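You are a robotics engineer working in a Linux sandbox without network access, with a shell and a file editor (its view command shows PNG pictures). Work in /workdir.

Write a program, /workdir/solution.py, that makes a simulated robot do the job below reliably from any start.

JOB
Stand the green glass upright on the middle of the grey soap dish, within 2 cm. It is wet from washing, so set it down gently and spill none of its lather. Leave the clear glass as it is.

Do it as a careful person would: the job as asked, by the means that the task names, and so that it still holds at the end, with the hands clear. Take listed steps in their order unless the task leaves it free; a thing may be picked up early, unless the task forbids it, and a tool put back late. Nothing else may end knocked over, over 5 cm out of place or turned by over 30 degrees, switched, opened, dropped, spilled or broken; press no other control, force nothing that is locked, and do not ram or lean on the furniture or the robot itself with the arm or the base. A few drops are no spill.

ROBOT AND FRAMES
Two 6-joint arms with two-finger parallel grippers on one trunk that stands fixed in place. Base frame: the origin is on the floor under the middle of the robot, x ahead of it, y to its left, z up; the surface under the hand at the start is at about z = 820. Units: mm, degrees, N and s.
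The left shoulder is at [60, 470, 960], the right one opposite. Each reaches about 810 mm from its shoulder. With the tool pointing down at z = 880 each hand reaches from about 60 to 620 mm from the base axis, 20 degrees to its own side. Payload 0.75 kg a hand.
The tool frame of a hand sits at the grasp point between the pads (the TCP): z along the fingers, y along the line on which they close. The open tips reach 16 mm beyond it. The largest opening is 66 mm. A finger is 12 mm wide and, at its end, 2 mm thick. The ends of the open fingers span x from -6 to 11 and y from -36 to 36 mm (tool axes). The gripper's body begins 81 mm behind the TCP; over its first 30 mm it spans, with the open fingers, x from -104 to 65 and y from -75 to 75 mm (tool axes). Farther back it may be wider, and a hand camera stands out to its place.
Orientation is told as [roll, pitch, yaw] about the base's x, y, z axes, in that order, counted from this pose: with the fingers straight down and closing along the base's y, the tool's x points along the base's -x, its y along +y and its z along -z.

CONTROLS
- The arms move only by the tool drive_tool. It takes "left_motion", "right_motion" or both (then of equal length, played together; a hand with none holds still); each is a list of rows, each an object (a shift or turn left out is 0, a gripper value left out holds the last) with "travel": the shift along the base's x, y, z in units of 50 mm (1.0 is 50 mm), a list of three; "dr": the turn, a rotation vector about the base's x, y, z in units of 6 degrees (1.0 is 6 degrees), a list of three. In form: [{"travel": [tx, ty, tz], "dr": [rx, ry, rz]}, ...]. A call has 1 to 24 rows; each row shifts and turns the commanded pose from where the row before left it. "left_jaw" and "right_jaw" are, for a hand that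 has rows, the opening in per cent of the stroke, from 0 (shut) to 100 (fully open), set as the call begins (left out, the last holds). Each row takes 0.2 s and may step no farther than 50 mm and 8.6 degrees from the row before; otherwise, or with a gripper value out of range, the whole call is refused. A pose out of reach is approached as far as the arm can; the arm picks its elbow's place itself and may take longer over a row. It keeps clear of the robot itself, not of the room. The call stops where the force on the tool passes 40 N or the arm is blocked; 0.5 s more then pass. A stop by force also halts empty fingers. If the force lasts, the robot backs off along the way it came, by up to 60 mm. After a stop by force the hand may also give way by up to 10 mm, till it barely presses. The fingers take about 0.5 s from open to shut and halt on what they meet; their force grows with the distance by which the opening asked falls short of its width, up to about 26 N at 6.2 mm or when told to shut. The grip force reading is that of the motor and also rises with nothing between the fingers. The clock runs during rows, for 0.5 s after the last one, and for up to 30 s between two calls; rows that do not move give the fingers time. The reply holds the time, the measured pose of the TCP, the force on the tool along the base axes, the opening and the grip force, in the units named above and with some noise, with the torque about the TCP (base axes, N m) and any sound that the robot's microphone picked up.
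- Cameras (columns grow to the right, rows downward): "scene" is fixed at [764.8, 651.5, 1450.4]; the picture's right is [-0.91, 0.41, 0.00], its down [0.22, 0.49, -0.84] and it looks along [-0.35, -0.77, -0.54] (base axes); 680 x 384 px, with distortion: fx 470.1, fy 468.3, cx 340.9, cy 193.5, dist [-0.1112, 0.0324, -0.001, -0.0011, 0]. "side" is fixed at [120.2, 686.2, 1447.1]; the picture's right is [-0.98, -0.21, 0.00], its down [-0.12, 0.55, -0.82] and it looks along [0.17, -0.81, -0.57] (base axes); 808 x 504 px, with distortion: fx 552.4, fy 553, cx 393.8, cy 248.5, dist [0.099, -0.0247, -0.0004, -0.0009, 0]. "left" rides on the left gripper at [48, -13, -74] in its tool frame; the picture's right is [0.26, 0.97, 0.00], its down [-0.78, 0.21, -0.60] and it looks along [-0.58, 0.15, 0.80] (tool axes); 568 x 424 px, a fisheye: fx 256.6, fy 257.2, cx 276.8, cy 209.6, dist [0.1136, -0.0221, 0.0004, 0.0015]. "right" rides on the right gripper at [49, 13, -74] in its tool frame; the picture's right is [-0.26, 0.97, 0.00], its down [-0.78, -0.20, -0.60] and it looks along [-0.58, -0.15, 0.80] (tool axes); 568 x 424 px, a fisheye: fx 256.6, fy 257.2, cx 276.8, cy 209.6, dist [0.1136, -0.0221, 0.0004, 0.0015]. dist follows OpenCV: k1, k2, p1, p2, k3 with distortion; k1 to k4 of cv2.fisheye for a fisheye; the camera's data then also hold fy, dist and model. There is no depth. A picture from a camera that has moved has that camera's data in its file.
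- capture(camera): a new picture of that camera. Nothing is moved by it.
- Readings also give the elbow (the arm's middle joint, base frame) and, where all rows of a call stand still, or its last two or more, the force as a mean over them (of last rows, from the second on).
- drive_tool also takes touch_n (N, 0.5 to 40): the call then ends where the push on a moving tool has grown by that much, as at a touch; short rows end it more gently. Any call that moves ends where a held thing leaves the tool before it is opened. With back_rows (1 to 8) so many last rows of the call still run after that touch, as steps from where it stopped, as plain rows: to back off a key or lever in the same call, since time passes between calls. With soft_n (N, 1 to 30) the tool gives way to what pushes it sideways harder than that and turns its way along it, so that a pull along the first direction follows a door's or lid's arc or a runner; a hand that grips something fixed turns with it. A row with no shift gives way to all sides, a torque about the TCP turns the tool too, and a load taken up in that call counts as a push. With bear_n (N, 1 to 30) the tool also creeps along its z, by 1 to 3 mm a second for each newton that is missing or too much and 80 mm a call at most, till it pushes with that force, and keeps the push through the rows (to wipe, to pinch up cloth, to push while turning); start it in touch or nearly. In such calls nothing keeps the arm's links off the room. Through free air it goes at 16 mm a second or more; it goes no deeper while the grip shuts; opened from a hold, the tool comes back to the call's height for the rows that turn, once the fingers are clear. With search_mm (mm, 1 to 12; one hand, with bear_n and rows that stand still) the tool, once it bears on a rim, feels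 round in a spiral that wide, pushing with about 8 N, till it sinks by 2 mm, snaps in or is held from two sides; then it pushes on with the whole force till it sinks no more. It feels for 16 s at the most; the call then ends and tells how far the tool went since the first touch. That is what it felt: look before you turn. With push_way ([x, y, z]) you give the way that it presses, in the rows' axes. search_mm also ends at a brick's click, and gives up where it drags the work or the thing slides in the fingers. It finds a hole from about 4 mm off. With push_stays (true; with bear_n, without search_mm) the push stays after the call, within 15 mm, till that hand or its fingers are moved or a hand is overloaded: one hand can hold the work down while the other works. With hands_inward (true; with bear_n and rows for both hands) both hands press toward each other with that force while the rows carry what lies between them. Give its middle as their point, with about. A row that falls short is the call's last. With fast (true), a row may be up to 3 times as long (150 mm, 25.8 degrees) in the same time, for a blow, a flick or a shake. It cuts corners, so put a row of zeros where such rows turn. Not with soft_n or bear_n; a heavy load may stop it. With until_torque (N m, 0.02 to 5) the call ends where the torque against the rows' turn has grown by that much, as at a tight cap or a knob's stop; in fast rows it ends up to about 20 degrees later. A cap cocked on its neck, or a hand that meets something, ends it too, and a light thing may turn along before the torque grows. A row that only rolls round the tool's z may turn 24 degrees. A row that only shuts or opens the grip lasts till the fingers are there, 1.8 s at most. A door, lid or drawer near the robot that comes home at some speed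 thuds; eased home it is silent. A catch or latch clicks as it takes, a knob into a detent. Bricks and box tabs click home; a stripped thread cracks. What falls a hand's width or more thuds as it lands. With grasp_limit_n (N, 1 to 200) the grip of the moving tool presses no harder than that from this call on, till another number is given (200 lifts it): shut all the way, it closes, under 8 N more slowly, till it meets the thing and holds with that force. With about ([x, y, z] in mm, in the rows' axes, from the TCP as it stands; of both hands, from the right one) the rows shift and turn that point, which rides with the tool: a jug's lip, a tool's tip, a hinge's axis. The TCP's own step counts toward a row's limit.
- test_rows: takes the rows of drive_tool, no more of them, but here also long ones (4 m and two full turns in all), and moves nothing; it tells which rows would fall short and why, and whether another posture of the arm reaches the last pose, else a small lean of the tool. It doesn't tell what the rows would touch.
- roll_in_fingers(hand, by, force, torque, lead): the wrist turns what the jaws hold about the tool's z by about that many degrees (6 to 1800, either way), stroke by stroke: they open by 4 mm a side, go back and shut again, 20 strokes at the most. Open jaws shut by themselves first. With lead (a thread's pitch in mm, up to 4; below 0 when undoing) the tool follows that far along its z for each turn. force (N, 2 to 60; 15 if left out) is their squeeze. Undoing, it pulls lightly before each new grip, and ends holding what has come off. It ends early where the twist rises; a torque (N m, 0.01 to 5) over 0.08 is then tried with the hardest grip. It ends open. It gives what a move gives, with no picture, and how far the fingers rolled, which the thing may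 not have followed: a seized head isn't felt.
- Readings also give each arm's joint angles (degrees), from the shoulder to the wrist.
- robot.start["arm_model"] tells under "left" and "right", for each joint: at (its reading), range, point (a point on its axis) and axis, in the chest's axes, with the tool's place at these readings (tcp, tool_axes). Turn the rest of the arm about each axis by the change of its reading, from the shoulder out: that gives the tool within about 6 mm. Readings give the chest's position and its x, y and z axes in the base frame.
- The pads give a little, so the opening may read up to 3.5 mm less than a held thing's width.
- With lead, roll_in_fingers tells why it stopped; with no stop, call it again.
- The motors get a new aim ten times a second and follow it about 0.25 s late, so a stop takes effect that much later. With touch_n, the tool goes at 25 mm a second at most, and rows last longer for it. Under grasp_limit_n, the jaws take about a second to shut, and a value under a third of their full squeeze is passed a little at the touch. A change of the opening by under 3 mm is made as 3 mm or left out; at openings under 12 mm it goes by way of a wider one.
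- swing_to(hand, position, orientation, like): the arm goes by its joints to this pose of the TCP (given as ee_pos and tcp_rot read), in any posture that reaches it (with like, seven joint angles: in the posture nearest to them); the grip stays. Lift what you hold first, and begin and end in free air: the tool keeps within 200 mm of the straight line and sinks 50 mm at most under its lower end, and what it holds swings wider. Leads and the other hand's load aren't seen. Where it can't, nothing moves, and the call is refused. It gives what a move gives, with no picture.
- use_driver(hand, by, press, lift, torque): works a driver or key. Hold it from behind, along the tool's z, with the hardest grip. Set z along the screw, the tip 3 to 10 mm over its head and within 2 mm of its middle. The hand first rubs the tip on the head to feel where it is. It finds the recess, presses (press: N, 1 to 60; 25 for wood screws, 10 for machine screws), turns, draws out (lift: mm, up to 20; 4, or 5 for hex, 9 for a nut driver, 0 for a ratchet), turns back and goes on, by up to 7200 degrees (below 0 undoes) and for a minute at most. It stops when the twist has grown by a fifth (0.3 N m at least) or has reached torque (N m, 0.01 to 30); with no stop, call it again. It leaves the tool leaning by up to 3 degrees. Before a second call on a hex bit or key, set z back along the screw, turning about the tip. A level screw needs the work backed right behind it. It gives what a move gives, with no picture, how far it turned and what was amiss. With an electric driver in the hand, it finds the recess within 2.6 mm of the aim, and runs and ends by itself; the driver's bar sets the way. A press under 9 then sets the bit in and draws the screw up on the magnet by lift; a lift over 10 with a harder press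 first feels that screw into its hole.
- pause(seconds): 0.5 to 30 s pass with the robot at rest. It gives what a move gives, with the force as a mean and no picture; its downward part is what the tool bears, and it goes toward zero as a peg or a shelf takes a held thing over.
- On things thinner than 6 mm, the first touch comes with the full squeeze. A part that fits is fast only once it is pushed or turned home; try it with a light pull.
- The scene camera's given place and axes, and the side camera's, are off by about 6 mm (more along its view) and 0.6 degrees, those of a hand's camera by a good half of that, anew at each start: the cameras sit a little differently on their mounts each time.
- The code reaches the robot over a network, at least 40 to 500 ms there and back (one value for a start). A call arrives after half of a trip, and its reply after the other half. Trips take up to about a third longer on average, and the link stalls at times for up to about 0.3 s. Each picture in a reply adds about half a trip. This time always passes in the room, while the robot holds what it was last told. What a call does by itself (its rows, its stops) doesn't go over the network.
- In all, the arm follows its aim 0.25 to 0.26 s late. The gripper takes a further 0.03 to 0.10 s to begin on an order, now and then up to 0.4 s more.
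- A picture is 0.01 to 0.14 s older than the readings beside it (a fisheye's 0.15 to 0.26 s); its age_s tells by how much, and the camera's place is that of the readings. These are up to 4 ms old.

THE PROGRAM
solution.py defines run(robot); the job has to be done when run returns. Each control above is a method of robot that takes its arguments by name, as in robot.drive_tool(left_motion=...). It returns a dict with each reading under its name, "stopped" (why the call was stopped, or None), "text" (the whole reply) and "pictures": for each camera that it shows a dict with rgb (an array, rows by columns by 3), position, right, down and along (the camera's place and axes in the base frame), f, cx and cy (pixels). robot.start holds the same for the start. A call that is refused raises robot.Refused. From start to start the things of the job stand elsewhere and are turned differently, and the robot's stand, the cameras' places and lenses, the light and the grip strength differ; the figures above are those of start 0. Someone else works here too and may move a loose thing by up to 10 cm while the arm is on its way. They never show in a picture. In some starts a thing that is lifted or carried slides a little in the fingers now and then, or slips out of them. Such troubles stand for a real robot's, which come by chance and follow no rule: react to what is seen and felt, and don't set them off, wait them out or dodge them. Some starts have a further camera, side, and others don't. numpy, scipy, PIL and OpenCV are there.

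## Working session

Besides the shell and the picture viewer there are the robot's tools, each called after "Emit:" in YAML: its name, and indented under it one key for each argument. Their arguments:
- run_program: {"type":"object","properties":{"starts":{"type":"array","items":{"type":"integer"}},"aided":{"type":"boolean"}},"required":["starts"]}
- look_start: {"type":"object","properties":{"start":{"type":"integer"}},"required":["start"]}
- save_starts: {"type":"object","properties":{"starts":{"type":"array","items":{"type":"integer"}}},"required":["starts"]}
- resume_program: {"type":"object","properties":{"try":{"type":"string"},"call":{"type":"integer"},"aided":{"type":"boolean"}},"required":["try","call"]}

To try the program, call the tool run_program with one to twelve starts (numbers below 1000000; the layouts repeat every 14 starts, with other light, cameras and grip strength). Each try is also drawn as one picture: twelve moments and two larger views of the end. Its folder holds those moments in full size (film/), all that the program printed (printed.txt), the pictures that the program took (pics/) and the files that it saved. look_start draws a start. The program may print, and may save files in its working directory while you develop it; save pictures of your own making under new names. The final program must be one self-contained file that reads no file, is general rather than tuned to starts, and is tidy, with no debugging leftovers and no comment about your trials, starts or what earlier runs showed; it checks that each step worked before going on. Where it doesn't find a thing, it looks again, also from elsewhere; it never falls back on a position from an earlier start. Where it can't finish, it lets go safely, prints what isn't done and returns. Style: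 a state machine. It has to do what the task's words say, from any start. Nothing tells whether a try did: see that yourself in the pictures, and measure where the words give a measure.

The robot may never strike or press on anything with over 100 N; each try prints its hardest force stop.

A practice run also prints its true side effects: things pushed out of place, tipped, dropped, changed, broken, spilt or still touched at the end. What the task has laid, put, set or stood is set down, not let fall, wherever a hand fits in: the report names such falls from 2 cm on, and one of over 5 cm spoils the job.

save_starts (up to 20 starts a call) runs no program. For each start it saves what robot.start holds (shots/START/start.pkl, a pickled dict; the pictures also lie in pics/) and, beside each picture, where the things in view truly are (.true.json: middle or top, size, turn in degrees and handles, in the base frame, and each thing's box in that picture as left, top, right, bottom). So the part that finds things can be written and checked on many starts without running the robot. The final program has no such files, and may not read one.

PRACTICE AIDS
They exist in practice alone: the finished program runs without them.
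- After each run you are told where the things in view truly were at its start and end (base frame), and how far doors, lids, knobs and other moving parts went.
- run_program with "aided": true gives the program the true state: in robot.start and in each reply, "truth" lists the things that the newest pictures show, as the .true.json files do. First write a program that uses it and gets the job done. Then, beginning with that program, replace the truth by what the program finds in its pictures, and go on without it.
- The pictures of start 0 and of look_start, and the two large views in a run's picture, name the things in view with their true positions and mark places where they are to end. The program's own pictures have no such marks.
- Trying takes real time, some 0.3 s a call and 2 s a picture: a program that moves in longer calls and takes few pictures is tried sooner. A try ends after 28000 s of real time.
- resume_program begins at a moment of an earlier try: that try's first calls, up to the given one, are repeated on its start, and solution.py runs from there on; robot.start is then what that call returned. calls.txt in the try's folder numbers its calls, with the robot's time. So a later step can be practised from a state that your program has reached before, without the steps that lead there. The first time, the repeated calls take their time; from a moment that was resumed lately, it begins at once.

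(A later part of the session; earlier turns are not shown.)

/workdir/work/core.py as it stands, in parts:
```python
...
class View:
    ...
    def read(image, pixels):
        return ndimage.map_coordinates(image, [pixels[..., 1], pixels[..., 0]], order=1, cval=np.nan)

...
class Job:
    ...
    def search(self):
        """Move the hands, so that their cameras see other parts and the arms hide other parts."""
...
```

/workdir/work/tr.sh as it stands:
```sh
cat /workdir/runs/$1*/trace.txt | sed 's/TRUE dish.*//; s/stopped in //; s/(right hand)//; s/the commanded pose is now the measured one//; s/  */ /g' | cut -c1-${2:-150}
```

```bash
cd /workdir; sed -n 338,655p work/core.py
```

```text
    glass = glass_of(x)
    outside, band, inside = (view.sample(light, glass.rim + spokes(glass.axis, 90) * (RIM_RADIUS + step))
                             for step in (1.5, -1.0, -5.0))
    close = (np.abs(off_circle(rim_edge, *glass, RIM_RADIUS)) < 0.7).sum() / max(np.isfinite(band).sum(), 40)
    return close * visible_mean(0.5 + np.clip((np.minimum(outside, inside) - band) / 0.3, 0, 0.5)), glass


def fit_glass(view, guess, reach, swing=None):
    """The glass near this guess in a close picture, from its dark rim and white lather; or None.

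    With swing, a direction, the glass may also have tilted about that direction.
    """
    light, green = view.brightness(), np.clip((view.greenness() - 0.03) / 0.1, 0, 1)
    ray = (guess.rim - view.eye) / ((view.eye - guess.rim) @ guess.axis)
    axes = [guess.axis] if swing is None else [turn(swing * angle) @ guess.axis for angle in range(-21, 22, 7)]
    circles = []
    for axis in axes:
        for depth in range(-21, 22, 3):
            score, rim = best_circle(view, light, guess.rim + ray * depth, axis, RIM_RADIUS, reach, green)
            circles.append((score, Glass(rim, axis)))
    circles.sort(key=lambda circle: -circle[0])
    fits = [refine_glass(view, first) for score, first in circles[:6] if score > 0.4]
    quality, glass = max(fits, key=lambda fit: fit[0], default=(0, None))
    return glass if quality > 0.45 else None


def fit_dish(view, guess, reach):
    """The middle of the dish's top near this guess and the share of its outline that shows; or None."""
    span = np.arange(-reach - 90, reach + 91, 3.0)
    places = grid(guess[0] + span, guess[1] + span, COUNTER + DISH_HEIGHT)
    scores, yaws = dish_scores(view, places, 3.0)
    best = np.unravel_index(np.where(flat_distance(places, guess) <= reach, scores, -1).argmax(), scores.shape)
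    if scores[best] < 0.35:
        return None
    yellow = view.yellowness()

    def misfit(x):
        local = np.abs(onto_plane(view, edge, x[:3], UP) @ turn(UP * x[3]))[:, :2] - (DISH_HALF - DISH_CORNER)
        off = np.linalg.norm(np.maximum(local, 0), axis=1) + np.minimum(local.max(1), 0) - DISH_CORNER
        return np.r_[off, 0.08 * (x[2] - places[best][2]), 0.01 * (x[:2] - places[best][:2]), 0.01 * (x[3] - yaws[best])]

    x = np.r_[places[best], yaws[best]]
    for window in (14, 8, 4):
        outline, outward = dish_outline(96, x[3])
        edge, clear = edge_points(view, yellow, x[:3] + outline, outward, window, 0.06)
        edge = edge[clear]
        x = optimize.least_squares(misfit, x, loss="cauchy", f_scale=window / 5).x
    share = (np.abs(misfit(x)[:len(edge)]) < 2).sum() / 96
    return (x[:3], share) if share >= 0.35 else None


# ---------------------------------------------------------------- arms

class Stopped(Exception):
    """A move ended early: the hand met something or lost its load."""


class Arm:
    """One arm: kinematics, moves that make up for the joints' friction, and its camera."""

    def __init__(self, robot, name):
        self.robot, self.name = robot, name
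        self.side = 1 if name == "left" else -1
        start = robot.start
        model, chest = start["arm_model"][name], np.array(start["chest position"])
        self.zero = np.array(model["at"])[JOINTS]
        self.pivots = np.array(model["point"])[JOINTS] + chest
        self.hinges = unit(np.array(model["axis"], float)[JOINTS])
        self.limits = np.array(model["range"])[JOINTS]
        self.tool = np.array(model["tcp"]) + chest, Rotation.from_matrix(np.array(model["tool_axes"]).T).as_matrix()
        self.shoulder = self.pivots[1]
        self.update(start)
        self.command, self.aim = (self.pos, self.rot), self.joints
        self.bias = np.zeros(6)              # aim less reading, midway in each joint's play
        view = View(start["pictures"][name])
        self.mount = self.rot.T @ (view.eye - self.pos), view.axes @ self.rot
        self.camera_shift = camera_shift(view, self.pos, self.rot, self.width)

    def update(self, reply):
        self.pos = np.array(reply[self.name + "_ee_pos"], float)
        self.rot = Rotation.from_euler("xyz", reply[self.name + "_tcp_rot"], degrees=True).as_matrix() @ TOOL_DOWN
        self.joints = self.inverse(self.pos, self.rot, np.array(reply[self.name + "_joint angles"])[JOINTS])[0]
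        self.width = reply[self.name + "_gripper_width"]
        self.push = reply[self.name + "_contact_force"][2]

    def forward(self, joints):
        """The tool's place and axes at these joint angles, and the Jacobian."""
        rot, shift, hinges, pivots = np.eye(3), np.zeros(3), [], []
        steps = turn(self.hinges * (joints - self.zero)[:, None])
        for hinge, pivot, step in zip(self.hinges, self.pivots, steps):
            hinges.append(rot @ hinge)
            pivots.append(rot @ pivot + shift)
            shift, rot = shift + rot @ (pivot - step @ pivot), rot @ step
        pos = rot @ self.tool[0] + shift
        return pos, rot @ self.tool[1], np.c_[np.radians(np.cross(hinges, pos - pivots)), hinges].T

    def inverse(self, pos, rot, joints):
        """The joint angles for a pose, near those given, and by how much they miss it."""
        weight = np.array([1, 1, 1, 3, 3, 3.0])
        for _ in range(60):
            p, r, jacobian = self.forward(joints)
            miss = np.r_[pos - p, turn_vector(rot @ r.T)] * weight
            if np.linalg.norm(miss) < 0.02:
                break
            jacobian = jacobian * weight[:, None]
            step = np.linalg.solve(jacobian.T @ jacobian + 1e-3 * np.eye(6), jacobian.T @ miss)
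            joints = joints + step / max(1, np.abs(step).max() / 15)
        return joints, np.linalg.norm(miss)

    def stretch(self, pos, rot):
        return np.linalg.norm(pos - HAND_LENGTH * rot[:, 2] - self.shoulder)

    def posture(self, pos, rot):
        """The elbow-up joint angles for a pose, or None where the arm has none."""
        joints, miss = self.inverse(pos, rot, np.array([self.bearing(pos), 30, 60, 0, 60, 0]))
        joints[5] = (joints[5] + 180) % 360 - 180
        within = (joints > self.limits[:, 0] + 2).all() and (joints < self.limits[:, 1] - 2).all()
        return joints if miss < 1 and within and self.stretch(pos, rot) < FULL_REACH and joints[2] > 15 else None

    def bearing(self, point):
        return np.degrees(np.arctan2(point[1] - self.shoulder[1], point[0] - self.shoulder[0]))

    def send(self, aims, jaw=None, **options):
        """Command these joint aims, one a row."""
        rows = []
        for aim in aims:
            pos, rot, _ = self.forward(aim)
            shift, twist = pos - self.command[0], turn_vector(rot @ self.command[1].T)
            parts = int(max(np.linalg.norm(shift) / 48, np.linalg.norm(twist) / 8.3)) + 1
            rows += [{"travel": (shift / 50 / parts).tolist(), "dr": (twist / 6 / parts).tolist()}] * parts
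            self.command, self.aim = (pos, rot), aim
        if jaw is not None:
            options[self.name + "_jaw"] = jaw
        for batch in np.array_split(rows, -(-len(rows) // MOST_ROWS)):
            reply = self.robot.drive_tool(**{self.name + "_motion": list(batch)}, **options)
            self.update(reply)
            if reply["stopped"]:
                self.command, self.aim = (self.pos, self.rot), self.joints
                raise Stopped(reply["stopped"])

    def lead_through(self, path, **options):
        """Go through these joint angles with each aim ahead by the joint's play, and learn the bias."""
        before = last = self.joints
        lead, way, aims = self.aim - self.joints, np.zeros(6), []
        for joints in path:
            lead = np.clip(lead + 6 * (joints - last), self.bias - JOINT_PLAY, self.bias + JOINT_PLAY)
            way = np.where(np.abs(joints - last) > 0.03, np.sign(joints - last), way)
            aims.append(joints + lead)
            last = joints
        self.send(aims, **options)
        lag = self.aim - self.joints
        slid = (np.abs(self.joints - before) > 0.25) & ((lead - self.bias) * way > 0.99 * JOINT_PLAY)
        bias = np.where(slid, lag - way * JOINT_PLAY, np.clip(self.bias, lag - JOINT_PLAY, lag + JOINT_PLAY))
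        self.bias = np.clip(bias, -MOST_BIAS, MOST_BIAS)

    def follow(self, path, **options):
        """Go through these joint angles.

        With the arm nearly straight, the joints' friction alone can read as the limit force,
        so there a stop by force is passed over as long as the arm gets on.
        """
        for _ in range(10):
            before = self.joints
            try:
                return self.lead_through(path, **options)
            except Stopped as stop:
                stuck = np.abs(self.joints - before).max() < 0.3
                if stuck or self.stretch(self.pos, self.rot) < 555 or "force" not in str(stop):
                    raise
            nearest = np.abs(np.array(path) - self.joints).sum(1).argmin()
            path = path[min(nearest + 1, len(path) - 1):]
        raise Stopped("the arm is stopped by force again and again")

    def move(self, pos, rot, speed):
        """Go along a straight line at this mean speed, easing in and out, as far as the arm reaches."""
        shift, twist = pos - self.pos, turn_vector(rot @ self.rot.T)
        rows = min(int(max(np.linalg.norm(shift), 4 * np.linalg.norm(twist)) / speed / ROW_TIME) + 1, MOST_ROWS - 1)
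        path, joints = [], self.joints
        for t in np.arange(1, rows + 1) / rows:
            t -= 0.6 * np.sin(2 * np.pi * t) / (2 * np.pi)
            p, r = self.pos + shift * t, turn(twist * t) @ self.rot
            p -= heading(self.bearing(p)) * max(self.stretch(p, r) - FULL_REACH, 0)
            joints = self.inverse(p, r, joints)[0]
            path.append(joints)
        self.follow(path + [joints])

    def settle(self, pos, rot, speed):
        for _ in range(2):
            if np.linalg.norm(pos - self.pos) < 2.5 and np.linalg.norm(turn_vector(rot @ self.rot.T)) < 1.5:
                break
            self.move(pos, rot, speed)

    def travel(self, pos, rot, jaw):
        """Take the empty hand through free air, by the joints."""
        goal = self.posture(pos, rot)
        if goal is None:
            raise Stopped("the pose is out of reach")
        rows = int(max(np.abs(goal - self.joints).max() / 6, np.linalg.norm(pos - self.pos) / 35)) + 1
        self.follow([*np.linspace(self.joints, goal, rows + 1)[1:], goal, goal], jaw=jaw)

    def withdraw(self, distance):
        self.move(self.pos - self.rot[:, 2] * distance, self.rot, 60)

    def set_jaw(self, opening, rows, **options):
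        """Open or shut the fingers, with the arm at ease in the middle of its play."""
        self.send([self.joints + self.bias] * rows, jaw=opening, **options)

    def feel_down(self, depth):
        """Sink in small steps until something bears the hand. Tells whether that happened within this depth."""
        start, rot, joints, lead = self.pos, self.rot, self.joints, self.aim - self.joints
        free = self.push
        for sunk in np.arange(4, depth, 4):
            aims = []
            for z in (sunk - 2, sunk):
                joints = self.inverse(start - UP * z, rot, joints)[0]
                aims.append(joints + lead)
            self.send(aims)
            if self.push - free > TOUCH_FORCE or sunk - (start[2] - self.pos[2]) > 9:
                return True
            free = min(free, self.push)
        return False

    def view(self, picture):
        """A picture of this hand's camera, with the camera in its true place and the fingers left out."""
        view = View(picture)
        self.rot = Rotation.from_matrix(view.axes.T @ self.mount[1]).as_matrix()
        self.pos = view.eye - self.rot @ self.mount[0]
        view.eye = view.eye + self.rot @ self.camera_shift
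        for part in (np.r_[FINGERTIP, [[14, 24, -26], [-30, 4, -55], [5, 30, -55]]],
                     np.array([[17, 18, -26], [18, 31, -30], [12, 34, -36], [8, 36, -62], [-25, 6, -62], [20, 12, -62]])):
            for side in (-1, 1):
                view.hide(self.pos + (part + [0, self.width / 2, 0]) * [1, side, 1] @ self.rot.T, 3)
        return view

    def look(self):
        return self.view(self.robot.capture(camera=self.name)["pictures"][self.name])


def pinch_pose(arm, rim, tilt):
    """The tool's pose on the wall of an upright glass, with one finger inside it.

    Untilted, it takes the side nearest to the shoulder. Tilted about the closing axis, it takes
    the side towards the robot's middle and reaches farther, but can't go as deep: the part of the
    finger below the rim lies across the curved wall as a chord, which is kept short and centred.
    """
    t, lean, edge = np.radians([tilt, LEAN + max(tilt - CARRY_TILT, 0) / 4, 90 - FINGER_TAPER - tilt])
    aside = np.degrees(np.arctan2(np.sin(t), np.cos(t) * np.sin(lean) + RIM_RADIUS / HAND_LENGTH))
    outward = heading(arm.bearing(rim) + 180 + arm.side * aside)
    y = arm.side * (outward * np.cos(lean) - UP * np.sin(lean))
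    down = -(UP * np.cos(lean) + outward * np.sin(lean))
    forward = np.cross(y, down)
    z = down * np.cos(t) + forward * np.sin(t)
    rot = np.column_stack([np.cross(y, z), y, z])
    front = TIP_WIDTH * np.cos(t)
    depth = min(40, (LONGEST_CHORD - front) * np.tan(edge))
    rear = depth / np.tan(edge)
    radius = RIM_RADIUS - 1.5 - (front + rear) ** 2 / (16 * RIM_RADIUS)
    corner = rim + outward * radius + down * depth + forward * ((rear - front) / 2 - 3)
    return corner - rot @ TIP_CORNER, rot


def least_tilt(arm, rim):
    """The least tilt of the pinch with which the arm reaches a glass; the greatest if none does."""
    for tilt in range(0, MOST_TILT, 5):
        reach = np.interp(tilt, [CARRY_TILT, MOST_TILT], [EASY_REACH, FULL_REACH])
        pose = pinch_pose(arm, rim, tilt)
        if arm.stretch(*pose) <= reach and arm.posture(*pose) is not None:
            return tilt
    return MOST_TILT


# ---------------------------------------------------------------- the job

class State(Enum):
    SURVEY = auto()
    SEARCH = auto()
    PLAN = auto()
    APPROACH = auto()
    HOVER = auto()
    STRADDLE = auto()
    GRIP = auto()
    LIFT = auto()
    CARRY = auto()
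    SIGHT = auto()
    ALIGN = auto()
    LOWER = auto()
    RELEASE = auto()
    VERIFY = auto()
    RECOVER = auto()
    GIVE_UP = auto()
    FINISH = auto()
    END = auto()


class Job:
    """Each state is a method that does one step, checks it and names the next state."""

    MOST_VISITS = 20

    def __init__(self, robot):
        self.robot = robot
        self.arms = [Arm(robot, "left"), Arm(robot, "right")]
        self.visits = Counter()
        self.arm = None          # the arm at work
        self.tilt = 0            # of its pinch
        self.glass = None        # where the glass was last seen standing
        self.held = None         # the glass in the tool's axes, while it is in the hand
        self.pick = None         # the tool's axes when it closed
        self.dish = None         # middle of the dish's top
        self.spots = None        # places between the arms, and how bare they look
        self.goal = None         # where the glass's foot is to be set down
        self.level = None        # how high its foot is on the way there
        self.for_dish = False    # whether that is the dish
        self.nudge = None        # from a glass that stands off the dish's middle to that middle
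        self.trouble = None

    def run(self):
        state = State.SURVEY
```

Emit:
run_program:
  starts: [0,2,4,5,8,10]
  aided: true

```text
start 0: the program ran to its end; ended at 87 s after 59 calls; force stops 0; side effects: none; picture: runs/019_start0/film.png
truly, at the start (base frame, mm): glass middle [694.0, -426.0, 857.0], turned -161.0 degrees; soap dish middle [301.0, 194.0, 832.0], turned -100.0 degrees; microfibre cloth middle [534.0, -477.0, 827.0], its own corners [[467.0, -398.0, 821.0], [465.0, -411.0, 823.0], [461.0, -409.0, 827.0], [472.0, -401.0, 831.0]], 27% lying open; glass middle [685.0, -558.0, 862.0], turned -90.0 degrees; notice card middle [477.0, -670.0, 820.0], turned -90.0 degrees; white lid middle [585.0, 395.0, 1030.0], turned -60.0 degrees; water bottle middle [585.0, 395.0, 926.0], turned -60.0 degrees
truly, at the end (base frame, mm): glass middle [292.0, 192.0, 867.0], turned -104.0 degrees; soap dish middle [300.0, 194.0, 832.0], turned -100.0 degrees; white lid middle [585.0, 395.0, 1030.0], turned -60.0 degrees; water bottle middle [585.0, 395.0, 926.0], turned -60.0 degrees; microfibre cloth middle [534.0, -477.0, 827.0], its own corners [[467.0, -398.0, 821.0], [465.0, -411.0, 823.0], [461.0, -409.0, 827.0], [472.0, -401.0, 831.0]], 27% lying open; dish soap pump middle [673.0, 449.0, 991.0], slid to -0.0 (shut 0.0, open 15.0); top right drawer middle [431.0, 370.0, 664.0], slid to 0.0 (shut 0.0, open 380.0); paper bag middle [572.0, 597.0, 881.0]; dish soap bottle middle [675.0, 455.0, 889.0], turned -70.0 degrees
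truly, parts that move: dish soap pump slides from 0 (shut) to 15 (open) mm: -0 at the start, -0 to -0 on the way, -0 at the end; foam soap pump slides from 0 (shut) to 15 (open) mm: -0 at the start, -0 to -0 on the way, -0 at the end; socket lid turns from 0 (shut) to 100 (open) degrees: -0 at the start, -0 to -0 on the way, -0 at the end; tap lever turns from 0 (shut) to 25 (open) degrees: -0 at the start, -0 to -0 on the way, -0 at the end; temperature lever turns from -45 (shut) to 45 (open) degrees: -3 at the start, -3 to -3 on the way, -3 at the end; drain stopper turns from 0 (shut) to 90 (open) degrees: 90 at the start, 90 to 90 on the way, 90 at the end; top right drawer slides from 0 (shut) to 380 (open) mm: 0 at the start, 0 to 0 on the way, 0 at the end
The green glass stands on the soap dish, 8 mm from its middle.

start 2: the program ran to its end; ended at 79 s after 52 calls; force stops 0; side effects: none; picture: runs/019_start2/film.png
truly, at the start (base frame, mm): glass middle [704.0, -426.0, 857.0], turned -179.0 degrees; soap dish middle [402.0, 137.0, 832.0], turned 97.0 degrees; microfibre cloth middle [534.0, -427.0, 827.0], its own corners [[467.0, -348.0, 821.0], [465.0, -361.0, 823.0], [461.0, -359.0, 827.0], [472.0, -351.0, 831.0]], 27% lying open; notice card middle [477.0, -620.0, 820.0], turned -90.0 degrees; glass middle [685.0, -533.0, 862.0], turned -90.0 degrees
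truly, at the end (base frame, mm): glass middle [409.0, 139.0, 867.0], turned -106.0 degrees; soap dish middle [402.0, 137.0, 832.0], turned 97.0 degrees; white lid middle [585.0, 445.0, 1030.0], turned -60.0 degrees; microfibre cloth middle [534.0, -427.0, 827.0], its own corners [[467.0, -348.0, 821.0], [465.0, -361.0, 823.0], [461.0, -359.0, 827.0], [472.0, -351.0, 831.0]], 27% lying open; water bottle middle [585.0, 445.0, 926.0], turned -60.0 degrees; dish soap pump middle [673.0, 499.0, 991.0], slid to -0.0 (shut 0.0, open 15.0); notice card middle [477.0, -620.0, 820.0], turned -90.0 degrees
truly, parts that move: dish soap pump slides from 0 (shut) to 15 (open) mm: -0 at the start, -0 to -0 on the way, -0 at the end; top right drawer slides from 0 (shut) to 380 (open) mm: 0 at the start, 0 to 0 on the way, 0 at the end; foam soap pump slides from 0 (shut) to 15 (open) mm: -0 at the start, -0 to -0 on the way, -0 at the end; socket lid turns from 0 (shut) to 100 (open) degrees: -0 at the start, -0 to -0 on the way, -0 at the end; tap lever turns from 0 (shut) to 25 (open) degrees: -0 at the start, -0 to -0 on the way, -0 at the end; temperature lever turns from -45 (shut) to 45 (open) degrees: -3 at the start, -3 to -3 on the way, -3 at the end; drain stopper turns from 0 (shut) to 90 (open) degrees: 90 at the start, 90 to 90 on the way, 90 at the end
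The green glass stands on the soap dish, 7 mm from its middle.

start 4: the program ran to its end; ended at 88 s after 56 calls; force stops 0; side effects: none; picture: runs/019_start4/film.png
truly, at the start (base frame, mm): glass middle [682.0, -403.0, 857.0], turned 62.0 degrees; soap dish middle [322.0, 171.0, 832.0], turned 70.0 degrees; microfibre cloth middle [534.0, -427.0, 827.0], its own corners [[467.0, -348.0, 821.0], [465.0, -361.0, 823.0], [461.0, -359.0, 827.0], [472.0, -351.0, 831.0]], 27% lying open
truly, at the end (base frame, mm): glass middle [314.0, 166.0, 867.0], turned 113.0 degrees; soap dish middle [321.0, 171.0, 832.0], turned 70.0 degrees; white lid middle [585.0, 445.0, 1030.0], turned -60.0 degrees; water bottle middle [585.0, 445.0, 926.0], turned -60.0 degrees; microfibre cloth middle [534.0, -427.0, 827.0], its own corners [[467.0, -348.0, 821.0], [465.0, -361.0, 823.0], [461.0, -359.0, 827.0], [472.0, -351.0, 831.0]], 27% lying open; dish soap pump middle [673.0, 499.0, 991.0], slid to -0.0 (shut 0.0, open 15.0); top right drawer middle [431.0, 420.0, 664.0], slid to 0.0 (shut 0.0, open 380.0); notice card middle [477.0, -620.0, 820.0], turned -90.0 degrees
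truly, parts that move: top right drawer slides from 0 (shut) to 380 (open) mm: 0 at the start, 0 to 0 on the way, 0 at the end; foam soap pump slides from 0 (shut) to 15 (open) mm: -0 at the start, -0 to -0 on the way, -0 at the end; socket lid turns from 0 (shut) to 100 (open) degrees: -0 at the start, -0 to -0 on the way, -0 at the end; tap lever turns from 0 (shut) to 25 (open) degrees: -0 at the start, -0 to -0 on the way, -0 at the end; temperature lever turns from -45 (shut) to 45 (open) degrees: -3 at the start, -3 to -3 on the way, -3 at the end; drain stopper turns from 0 (shut) to 90 (open) degrees: 90 at the start, 90 to 90 on the way, 90 at the end; dish soap pump slides from 0 (shut) to 15 (open) mm: -0 at the start, -0 to -0 on the way, -0 at the end
The green glass stands on the soap dish, 8 mm from its middle.

start 5: the program ran to its end; ended at 79 s after 52 calls; force stops 0; side effects: none; picture: runs/019_start5/film.png
truly, at the start (base frame, mm): glass middle [671.0, -386.0, 857.0], turned 28.0 degrees; soap dish middle [324.0, 156.0, 832.0], turned 178.0 degrees; microfibre cloth middle [534.0, -427.0, 827.0], its own corners [[467.0, -348.0, 821.0], [465.0, -361.0, 823.0], [461.0, -359.0, 827.0], [472.0, -351.0, 831.0]], 27% lying open
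truly, at the end (base frame, mm): glass middle [316.0, 152.0, 867.0], turned 75.0 degrees; soap dish middle [324.0, 156.0, 832.0], turned 178.0 degrees; white lid middle [585.0, 445.0, 1030.0], turned -60.0 degrees; water bottle middle [585.0, 445.0, 926.0], turned -60.0 degrees; microfibre cloth middle [534.0, -427.0, 827.0], its own corners [[467.0, -348.0, 821.0], [465.0, -361.0, 823.0], [461.0, -359.0, 827.0], [472.0, -351.0, 831.0]], 27% lying open; dish soap pump middle [673.0, 499.0, 991.0], slid to -0.0 (shut 0.0, open 15.0); top right drawer middle [431.0, 420.0, 664.0], slid to 0.0 (shut 0.0, open 380.0); notice card middle [477.0, -620.0, 820.0], turned -90.0 degrees
truly, parts that move: dish soap pump slides from 0 (shut) to 15 (open) mm: -0 at the start, -0 to -0 on the way, -0 at the end; top right drawer slides from 0 (shut) to 380 (open) mm: 0 at the start, 0 to 0 on the way, 0 at the end; foam soap pump slides from 0 (shut) to 15 (open) mm: -0 at the start, -0 to -0 on the way, -0 at the end; socket lid turns from 0 (shut) to 100 (open) degrees: -0 at the start, -0 to -0 on the way, -0 at the end; tap lever turns from 0 (shut) to 25 (open) degrees: -0 at the start, -0 to -0 on the way, -0 at the end; temperature lever turns from -45 (shut) to 45 (open) degrees: -3 at the start, -3 to -3 on the way, -3 at the end; drain stopper turns from 0 (shut) to 90 (open) degrees: 90 at the start, 90 to 90 on the way, 90 at the end
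The green glass stands on the soap dish, 10 mm from its middle.

start 8: the program ran to its end; ended at 90 s after 51 calls; force stops 0; side effects: none; picture: runs/019_start8/film.png
truly, at the start (base frame, mm): glass middle [673.0, -403.0, 857.0], turned 102.0 degrees; soap dish middle [327.0, 234.0, 832.0], turned 24.0 degrees; microfibre cloth middle [534.0, -427.0, 827.0], its own corners [[467.0, -348.0, 821.0], [465.0, -361.0, 823.0], [461.0, -359.0, 827.0], [472.0, -351.0, 831.0]], 27% lying open
truly, at the end (base frame, mm): glass middle [329.0, 233.0, 867.0], turned 157.0 degrees; soap dish middle [327.0, 234.0, 832.0], turned 24.0 degrees; white lid middle [585.0, 445.0, 1030.0], turned -60.0 degrees; water bottle middle [585.0, 445.0, 926.0], turned -60.0 degrees; microfibre cloth middle [534.0, -427.0, 827.0], its own corners [[467.0, -348.0, 821.0], [465.0, -361.0, 823.0], [461.0, -359.0, 827.0], [472.0, -351.0, 831.0]], 27% lying open; dish soap pump middle [673.0, 499.0, 991.0], slid to -0.0 (shut 0.0, open 15.0); top right drawer middle [431.0, 420.0, 664.0], slid to 0.0 (shut 0.0, open 380.0); notice card middle [477.0, -620.0, 820.0], turned -90.0 degrees
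truly, parts that move: dish soap pump slides from 0 (shut) to 15 (open) mm: -0 at the start, -0 to -0 on the way, -0 at the end; foam soap pump slides from 0 (shut) to 15 (open) mm: -0 at the start, -0 to -0 on the way, -0 at the end; socket lid turns from 0 (shut) to 100 (open) degrees: -0 at the start, -0 to -0 on the way, -0 at the end; tap lever turns from 0 (shut) to 25 (open) degrees: -0 at the start, -0 to -0 on the way, -0 at the end; temperature lever turns from -45 (shut) to 45 (open) degrees: -3 at the start, -3 to -3 on the way, -3 at the end; drain stopper turns from 0 (shut) to 90 (open) degrees: 90 at the start, 90 to 90 on the way, 90 at the end; top right drawer slides from 0 (shut) to 380 (open) mm: 0 at the start, 0 to 0 on the way, 0 at the end
The green glass stands on the soap dish, 2 mm from its middle.

start 10: the program ran to its end; ended at 94 s after 51 calls; force stops 0; side effects: none; picture: runs/019_start10/film.png
truly, at the start (base frame, mm): glass middle [690.0, -383.0, 857.0], turned -103.0 degrees; soap dish middle [338.0, 235.0, 832.0], turned -33.0 degrees; microfibre cloth middle [534.0, -427.0, 827.0], its own corners [[467.0, -348.0, 821.0], [465.0, -361.0, 823.0], [461.0, -359.0, 827.0], [472.0, -351.0, 831.0]], 27% lying open; water bottle middle [585.0, 445.0, 926.0], turned -60.0 degrees
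truly, at the end (base frame, mm): glass middle [353.0, 238.0, 867.0], turned -46.0 degrees; soap dish middle [341.0, 237.0, 832.0], turned -31.0 degrees; white lid middle [585.0, 445.0, 1030.0], turned -60.0 degrees; water bottle middle [585.0, 445.0, 926.0], turned -60.0 degrees; microfibre cloth middle [534.0, -427.0, 827.0], its own corners [[467.0, -348.0, 821.0], [465.0, -361.0, 823.0], [461.0, -359.0, 827.0], [472.0, -351.0, 831.0]], 27% lying open; dish soap pump middle [673.0, 499.0, 991.0], slid to -0.0 (shut 0.0, open 15.0); top right drawer middle [431.0, 420.0, 664.0], slid to 0.0 (shut 0.0, open 380.0); notice card middle [477.0, -620.0, 820.0], turned -90.0 degrees
truly, parts that move: dish soap pump slides from 0 (shut) to 15 (open) mm: -0 at the start, -0 to -0 on the way, -0 at the end; top right drawer slides from 0 (shut) to 380 (open) mm: 0 at the start, 0 to 0 on the way, 0 at the end; foam soap pump slides from 0 (shut) to 15 (open) mm: -0 at the start, -0 to -0 on the way, -0 at the end; socket lid turns from 0 (shut) to 100 (open) degrees: -0 at the start, -0 to -0 on the way, -0 at the end; tap lever turns from 0 (shut) to 25 (open) degrees: -0 at the start, -0 to -0 on the way, -0 at the end; temperature lever turns from -45 (shut) to 45 (open) degrees: -3 at the start, -3 to -3 on the way, -3 at the end; drain stopper turns from 0 (shut) to 90 (open) degrees: 90 at the start, 90 to 90 on the way, 90 at the end
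The green glass stands on the soap dish, 13 mm from its middle.
```

```bash
cd /workdir/work; sh tr.sh 019_start10 170; cat ../runs/019_start10/trace.txt | grep -o 'TRUE dish.*' | uniq
```

```text
 0.0 SURVEY
 0.0 PLAN
 3.8 APPROACH right [ 308.4 -175.4 1079. ] w 65.9 tilt 0 elbow 79
 7.5 cap 3 right TRUE glass [690.0, -383.0, 857.0] tilt 0 
 7.5 glass q0.90 mid [ 690.6 -385.6 853.1] axis [-1.1 0.4] d [-0.1 -3.3 -3.9]
 7.5 HOVER right [ 635.1 -392.8 947.8] w 35.9 tilt 0 elbow 50
 10.0 cap 6 right TRUE glass [690.0, -383.0, 857.0] tilt 0 
 10.0 glass q0.90 mid [ 690.3 -385. 853.2] axis [-0.8 0.3] d [-0.2 0.5 0.1]
 10.0 STRADDLE right [ 642.6 -390.7 920.5] w 35.9 tilt 0 elbow 51
 13.2 cap 9 right TRUE glass [690.0, -383.0, 857.0] tilt 0 
 13.2 glass q0.87 mid [ 690. -384.9 853.5] axis [-0.7 0.3] d [-0.2 0.1 0.4]
 13.2 GRIP right [ 654.4 -389.6 867.1] w 35.9 tilt 0 elbow 52
 17.0 LIFT right [ 653.1 -390.4 863.6] w 3.5 tilt 0 elbow 53
 17.0 held [ 0.2 39.7 -16.6] [ 0.6 11.1 -56.2]
 19.7 cap 13 right TRUE glass [687.0, -383.0, 902.0] tilt 2 
 19.7 glass q0.61 mid [ 686.5 -384.2 899.3] axis [-1.9 -0.5] d [-2.1 0.9 4.9]
 19.7 CARRY right [ 652. -390.6 908.1] w 3.5 tilt 0 elbow 47
 26.5 cap 16 right TRUE glass [379.0, 3.0, 903.0] tilt 1 
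 26.5 glass q0.76 mid [379.5 1.5 900.5] axis [-1. -1.7] d [-0.1 -0.2 0. ]
 26.5 ALIGN right [361.1 -28.1 909.3] w 3.5 tilt 0 elbow 75
 26.5 goal [380. 0. 820.] held [ 1.4 38.7 -22. ] [ -0.3 9.5 -56.5] off [ 0.9 -2.3 -43.6]
 30.1 LOWER right [362.7 -32.2 907.8] w 3.5 tilt 0 elbow 76
 30.1 goal [380. 0. 820.] held [ 1.4 38.7 -22. ] [ -0.3 9.5 -56.5] off [ -0.7 1.8 -42.1]
 39.8 RELEASE right [363.6 -28.9 863.6] w 3.5 tilt 0 elbow 79
 39.8 off [ 1.6 1.5 -2.1]
 45.3 PLAN right [350. -41.2 959.6] w 36.7 tilt 0 elbow 76
 48.6 APPROACH left [ 299.9 311.5 1068.8] w 65.9 tilt 0 elbow 103
 51.8 cap 32 left TRUE glass [381.0, 3.0, 857.0] tilt 0 
 51.8 glass q0.93 mid [380.8 -2.5 853. ] axis [-2.9 -0.2] d [-2.1 -2. -2.3]
 51.8 HOVER left [344.5 42.6 940.9] w 35.9 tilt 0 elbow 77
 54.2 cap 35 left TRUE glass [381.0, 3.0, 857.0] tilt 0 
 54.2 glass q0.95 mid [380. -2. 853.2] axis [-2.8 -0.5] d [-0.8 0.3 0.2]
 54.2 STRADDLE left [352.8 37.3 921.5] w 35.9 tilt 0 elbow 78
 57.5 cap 38 left TRUE glass [381.0, 3.0, 857.0] tilt 0 
 57.5 glass q0.91 mid [378.8 -2.7 852.8] axis [-3.3 -0.6] d [-1.6 -0.7 -0.4]
 59.5 GRIP left [357.9 26. 865.2] w 35.9 tilt 0 elbow 79
 62.0 LIFT left [357.7 26. 865.1] w 2.7 tilt 0 elbow 79
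 62.0 held [ 0.7 -39.2 -17.8] [ 3. -10.7 -56.2]
 64.6 cap 43 left TRUE glass [378.0, -2.0, 905.0] tilt 5 
 64.6 glass q0.72 mid [371.7 -2.9 904.8] axis [-2.6 0.1] d [-5.7 1.3 6.6]
 64.6 CARRY left [356.8 24.9 910.6] w 2.7 tilt 0 elbow 75
 64.6 SIGHT left [356.8 24.9 910.6] w 2.7 tilt 0 elbow 75
 68.6 cap 46 left TRUE glass [419.0, 161.0, 905.0] tilt 5 
 68.6 glass q0.62 mid [412.9 159.7 907.4] axis [-2.7 -1.9] d [-0.3 0.3 1.5]
 68.6 dish [343.2 238.8 837.8] share 0.56
 68.6 ALIGN left [392. 181.4 911.3] w 2.7 tilt 0 elbow 103
 68.6 goal [343.2 238.8 829. ] held [ 4.7 -36.3 -26.7] [ 3.3 -11.8 -56. ] off [-68.1 78.7 -41. ]
 75.0 LOWER left [325. 258.9 908.9] w 2.7 tilt 0 elbow 125
 75.0 goal [343.2 238.8 829. ] held [ 4.7 -36.3 -26.7] [ 3.3 -11.8 -56. ] off [ -1.1 1.2 -38.6]
 82.1 RELEASE left [324.9 260.3 874.1] w 3.1 tilt 0 elbow 129
 82.1 off [1. 0.2 3.8]
 87.4 VERIFY left [311.1 270.3 970.2] w 35.9 tilt 0 elbow 122
 89.3 cap 61 left TRUE glass [353.0, 238.0, 867.0] tilt 0 
 89.3 glass q0.81 mid [359.1 236.3 864.8] axis [-3.5 -1.3] d [11.4 -2.7 -5.2]
 89.3 dish [347.7 237.4 838.8] share 0.54
 89.3 FINISH left [ 285.3 272.3 1054.7] w 65.9 tilt 0 elbow 111
 93.4 END
TRUE dish [338.0, 235.0, 832.0]
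TRUE dish [341.0, 237.0, 832.0]
```

View /workdir/runs/019_start10/film.png

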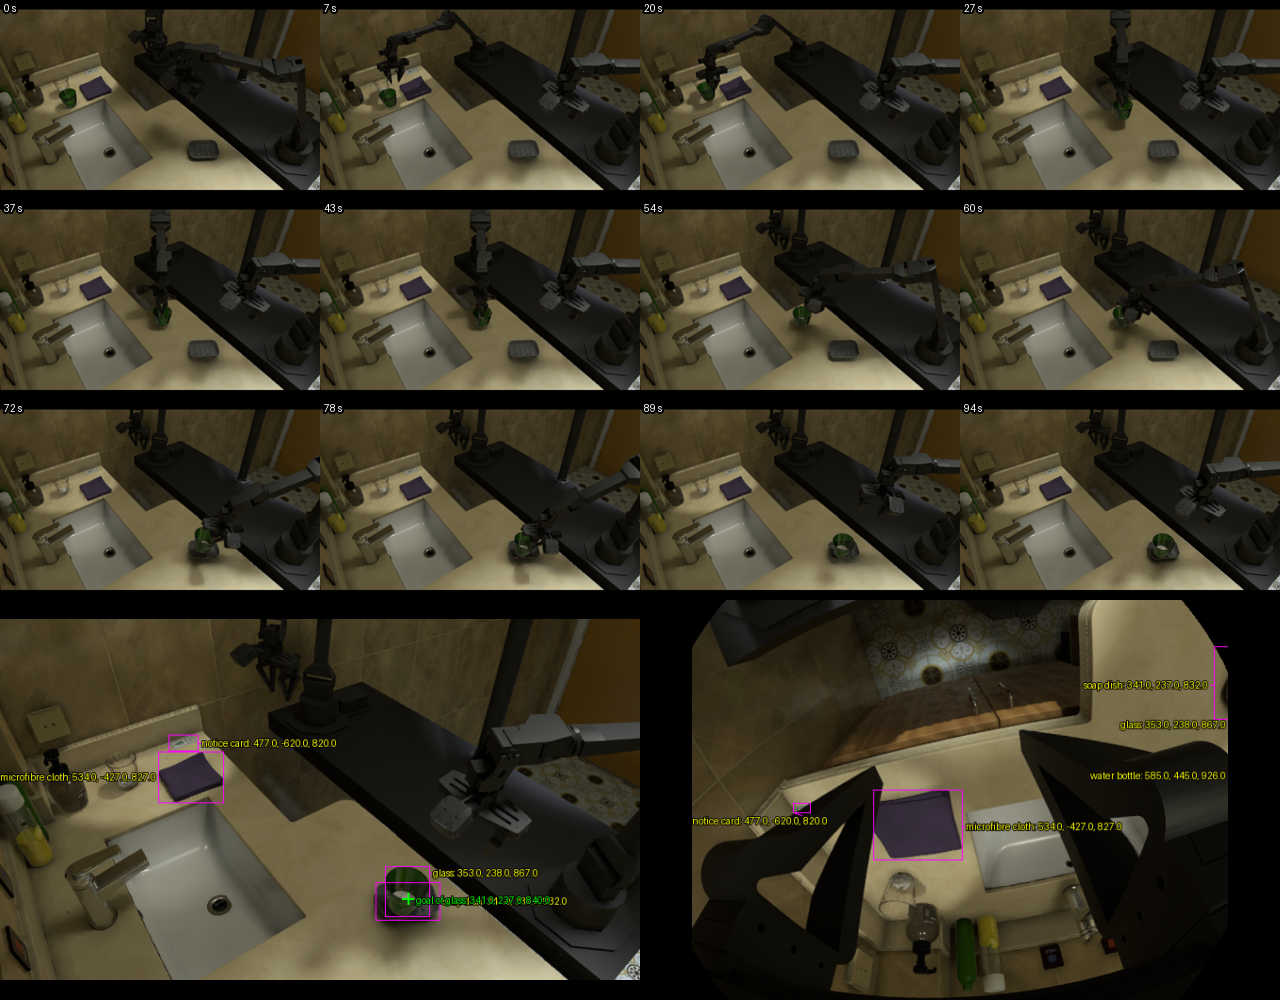

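```bash
cd /workdir/work; cat > err.py <<'E'
import sys,re,glob,numpy as np
np.set_printoptions(precision=1,suppress=True)
def vec(s): return np.array([float(x) for x in re.findall(r'-?\d+\.?\d*',s)])
for d in sorted(sum([glob.glob('/workdir/runs/'+a+'*') for a in sys.argv[1:]],[])):
    try: L=open(d+'/trace.txt').read().split('\n')
    except: continue
    st=None;out=[]
    for l in L:
        m=re.match(r'\s*[\d.]+ ([A-Z_]+)\b',l)
        if m: st=m.group(1)
        if ' cap ' in l:
            g=re.search(r'TRUE glass (\[.*?\]) tilt (\d+)',l); dd=re.search(r'TRUE dish (\[.*?\])',l)
            tg=vec(g.group(1)) if g else None; tt=g.group(2) if g else None; td=vec(dd.group(1)) if dd else None
        m=re.search(r'glass q([\d.]+) mid (\[.*?\]) axis (\[.*?\])',l)
        if m and st in('STRADDLE',) and tg is not None: last=(vec(m.group(2))-tg,vec(m.group(3)))
        if m and st in('SIGHT','VERIFY') and tg is not None:
            if st=='SIGHT': out.append(f"\n  stand {last[0]} ax{last[1]} |")
            else: out.append('\n    ')
            out.append(f"{st} glass {vec(m.group(2))-tg} ax{vec(m.group(3))} t{tt} q{m.group(1)}")
        m=re.search(r'dish (\[.*?\]) share ([\d.]+)',l)
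        if m and td is not None:
            out.append(f"dish {vec(m.group(1))-td-[0,0,12]} s{m.group(2)}")
            if st=='VERIFY': out.append(f"=> {(tg-td)[:2]}")
    print(d.split('/')[-1],*out)
E
python err.py 018 019
```

```text
018_start13 
  stand [-0.5  0.6 -0.3] ax[1.5 3. ] | SIGHT glass [-4.8  2.1  2.2] ax[-1.4  1.9] t5 q0.76 dish [-5.5 -3.1 -8.2] s0.76 
     VERIFY glass [ -7.5 -13.4  -2.7] ax[-0.7  3.5] t0 q0.74 dish [ -6.6 -15.   -7.9] s0.52 => [ 0. -9.]
018_start6 
  stand [ -7.9 -12.7   3.1] ax[-4.4  1.7] | SIGHT glass [-5.  -9.6  1. ] ax[-4.6  1.5] t2 q0.87 dish [ 5.4 -0.9 -7.2] s0.67 
     VERIFY glass [  6.7 -12.2   3.4] ax[-4.7  0.4] t0 q0.86 dish [  8.6 -10.8  -6. ] s0.61 => [15.  8.] 
     VERIFY glass [  5.9 -11.4   3.3] ax[-4.4  0.3] t0 q0.73 dish [  8.7 -11.9  -4.6] s0.54 => [2. 0.]
018_start7 
  stand [-0.8  0.9 -6.4] ax[-0.4 -0.9] | SIGHT glass [-0.6 -0.2 -5.3] ax[-2.3 -1.3] t2 q0.85 dish [-0.4  3.9 -5.4] s0.65 
     VERIFY glass [ 0.4  2.  -6.3] ax[-1.6 -1.4] t0 q0.83 dish [  1.6   2.7 -13.5] s0.60 => [3. 5.]
018_start9 
  stand [-2.  -7.3 -1.8] ax[-3.1  0.6] | SIGHT glass [-1.4 -5.5 -1.6] ax[-3.8 -0.2] t1 q0.77 dish [ 4.2  0.  -6.8] s0.59 
  stand [-2.  -7.3 -1.8] ax[-3.1  0.6] | SIGHT glass [-1.  -5.6 -1.1] ax[-3.  -0.1] t0 q0.77 dish [ 4.8  0.  -6.9] s0.57 
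     VERIFY glass [ 7.9 -5.1 -1.5] ax[-4.1 -0.6] t0 q0.78 dish [ 9.5 -4.1 -5.8] s0.50 => [12.  5.]
019_start0 
  stand [ 2.2  5.  -2.3] ax[2.  1.8] | SIGHT glass [-1.4  6.1 -1.3] ax[1.2 3.6] t2 q0.76 
  stand [ 2.2  5.  -2.3] ax[2.  1.8] | SIGHT glass [-1.6  5.8 -1.1] ax[1.9 3.1] t1 q0.77 dish [-7.2  1.9 -5.6] s0.71 
     VERIFY glass [-11.5  -5.2  -4.6] ax[1.6 2.3] t0 q0.73 dish [-12.1  -6.7  -9.2] s0.57 => [-8. -2.]
019_start10 
  stand [-2.2 -5.7 -4.2] ax[-3.3 -0.6] | SIGHT glass [-6.1 -1.3  2.4] ax[-2.7 -1.9] t5 q0.62 dish [ 5.2  3.8 -6.2] s0.56 
     VERIFY glass [ 6.1 -1.7 -2.2] ax[-3.5 -1.3] t0 q0.81 dish [ 6.7  0.4 -5.2] s0.54 => [12.  1.]
019_start2 
  stand [-4.3 -4.9 -0.6] ax[-1.   1.6] | SIGHT glass [-1.5 -3.6 -0.3] ax[-1.   2.5] t2 q0.87 dish [  1.7  -0.5 -10.2] s0.57 
  stand [-4.3 -4.9 -0.6] ax[-1.   1.6] | SIGHT glass [-1.9 -4.5 -0.6] ax[-1.2  2.4] t2 q0.85 dish [ 2.  -0.8 -7.9] s0.67 
     VERIFY glass [ 2.1 -8.3 -0.6] ax[-2.5  1.3] t0 q0.82 dish [ 3.5 -8.9 -3.1] s0.58 => [7. 2.]
019_start4 
  stand [ 5.2  6.6 -5.3] ax[ 0.7 -0.5] | SIGHT glass [ 4.5  7.4 -5.8] ax[2.1 1.7] t3 q0.83 dish [-5.9  5.3 -4.6] s0.59 
     VERIFY glass [ -0.1   9.4 -10.6] ax[-0.4 -0.9] t0 q0.56 dish [ 0.6  3.3 73.1] s0.44 => [-7. -5.]
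019_start5 
  stand [ 0.7  4.4 -4. ] ax[2.9 2.3] | SIGHT glass [-1.2  4.5 -2.2] ax[1.5 3.8] t2 q0.81 dish [-7.2  1.9 -7.6] s0.66 
     VERIFY glass [-13.1  -7.5  -6.3] ax[1.2 2.6] t0 q0.64 dish [-12.5  -8.6 -15.1] s0.49 => [-8. -4.]
019_start8 
  stand [ 1.3  1.3 -3.8] ax[0.3 0.1] | SIGHT glass [-1.2  3.1 -1.2] ax[-0.8  2.4] t3 q0.81 dish [-1.7  0.5 -5.1] s0.64 
     VERIFY glass [ 0.6  0.1 -6.3] ax[-1.2 -0.2] t0 q0.65 dish [  1.6   0.4 -12.3] s0.56 => [ 2. -1.]
```

```bash
cd /workdir/work; sh tr.sh 019_start4 170 | tail -22; cat rep.py; python rep.py 019_start4 dish 1
```

```text
 54.3 GRIP left [391.6 12.1 864.5] w 36.0 tilt 0 elbow 68
 57.6 LIFT left [390.2 13.2 863.7] w 2.6 tilt 0 elbow 68
 57.6 held [ 0.9 -40.4 -17.1] [ -0.7 -12.8 -55.8]
 60.0 cap 46 left TRUE glass [402.0, -23.0, 903.0] tilt 3 
 60.0 glass q0.81 mid [408.3 -17.3 895.9] axis [-1.5 2.6] d [-2. 0.2 1.9]
 60.0 CARRY left [388.7 14.3 907.6] w 2.7 tilt 0 elbow 63
 60.0 SIGHT left [388.7 14.3 907.6] w 2.7 tilt 0 elbow 63
 62.9 cap 49 left TRUE glass [370.0, 73.0, 909.0] tilt 3 
 62.9 glass q0.83 mid [374.5 80.4 903.2] axis [2.1 1.7] d [ 1.2 -0.2 -4.3]
 62.9 dish [316.1 176.3 839.4] share 0.59
 62.9 ALIGN left [354.3 111.1 920. ] w 2.6 tilt 0 elbow 93
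 62.9 goal [316.1 176.3 829. ] held [ 1.6 -39.6 -14.8] [ -2.7 -9.6 -56.4] off [-60.7 96.1 -37.4]
 68.6 LOWER left [292.5 209.4 916.3] w 2.6 tilt 0 elbow 120
 68.6 goal [316.1 176.3 829. ] held [ 1.6 -39.6 -14.8] [ -2.7 -9.6 -56.4] off [ 1.1 -2.2 -33.8]
 77.6 RELEASE left [294.3 204.9 877.3] w 2.6 tilt 0 elbow 124
 77.6 off [ 0.7 -2.3 -5.2]
 82.4 VERIFY left [284.3 216.7 971.1] w 36.6 tilt 0 elbow 118
 84.0 cap 67 left TRUE glass [314.0, 166.0, 867.0] tilt 0 
 84.0 glass q0.56 mid [313.9 175.4 856.4] axis [-0.4 -0.9] d [-2.6 -1.4 -4.9]
 84.0 dish [321.6 174.3 917.1] share 0.44
 84.0 FINISH left [ 263.4 219.8 1043. ] w 65.6 tilt 0 elbow 110
 87.7 END
"""replay the fits of a run with the current core; usage: rep.py RUN [all|none|dish|n,n,..] [scale]"""
import sys,glob,pickle,time; sys.path.insert(0,'/workdir/work')
import core; from core import *; from mont import mont
np.set_printoptions(precision=1,suppress=True)
def fits(run):
    st,log=pickle.load(open(glob.glob(f'/workdir/runs/{run}*')[0]+'/log.pkl','rb'))
    class F: start=st
    arms={h:Arm(F,h) for h in('left','right')}
    for i,e in enumerate(log):
        if e[0]=='capture': pic=list(e[2]['pictures'].values())[0]; k=i+1; tr=e[2].get('truth',[]); h=e[1]['camera']
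        if e[0]=='drive_tool':
            for a in arms.values(): a.update(e[2])
        if e[0].startswith('fit_'):
            v=arms[h].view(pic)
            if e[0]=='fit_dish': v.hidden|=np.unpackbits(e[1][1])[:v.hidden.size].reshape(v.hidden.shape)
            yield k,e[0],v,e[1][2],e[1][3],e[2],tr,arms[h]
def dots(im,v,P,col,r=1):
    for u in v.project(P): cv2.circle(im,(int(round(u[0])),int(round(u[1]))),r,col,-1)
def draw(v,kind,res,guess):
    im=(255*(v.rgb/255.)**0.7).astype(np.uint8); im[cv2.Canny(v.hidden*255,50,100)>0]=(0,160,255)
    if kind=='fit_glass':
        dots(im,v,guess[0]+spokes(guess[1],24)*RIM_RADIUS,(255,255,0))
        if res: dots(im,v,res.rim+spokes(res.axis,40)*RIM_RADIUS,(255,0,0)); dots(im,v,res.rim-res.axis*LATHER_DEPTH+spokes(res.axis,24)*LATHER_RADIUS,(255,0,255))
    elif res: dots(im,v,res[0][None],(255,0,0),3); dots(im,v,res[0]+dish_outline(48,res[2])[0],(255,0,0)) if len(res)>2 else 0
    return im
if __name__=='__main__':
    sel=sys.argv[2]; sc=float(sys.argv[3]) if len(sys.argv)>3 else 0.7; ims=[]
    for run in sys.argv[1].split(','):
      for k,kind,v,guess,reach,old,tr,arm in fits(run):
        if not(sel=='all' or sel=='none' and old is None or sel=='dish' and kind=='fit_dish' or str(k) in sel.split(',')): continue
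        res=fit_glass(v,Glass(*guess),reach,arm.rot[:,1] if arm.width<15 else None) if kind=='fit_glass' else fit_dish(v,guess,reach)
        im=cv2.resize(draw(v,kind,res,guess),None,fx=sc,fy=sc,interpolation=cv2.INTER_AREA); cv2.putText(im,f'{run[:3]} {k}',(3,15),0,0.5,(255,255,0),1); ims.append(im)
    mont(ims[:16],max(1,int(1700/ims[0].shape[1])),'/workdir/work/o.png'); print(len(ims))
2
```

```bash
cd /workdir/work; python rep.py 019_start4 49,67 1.4
```

```text
4
```

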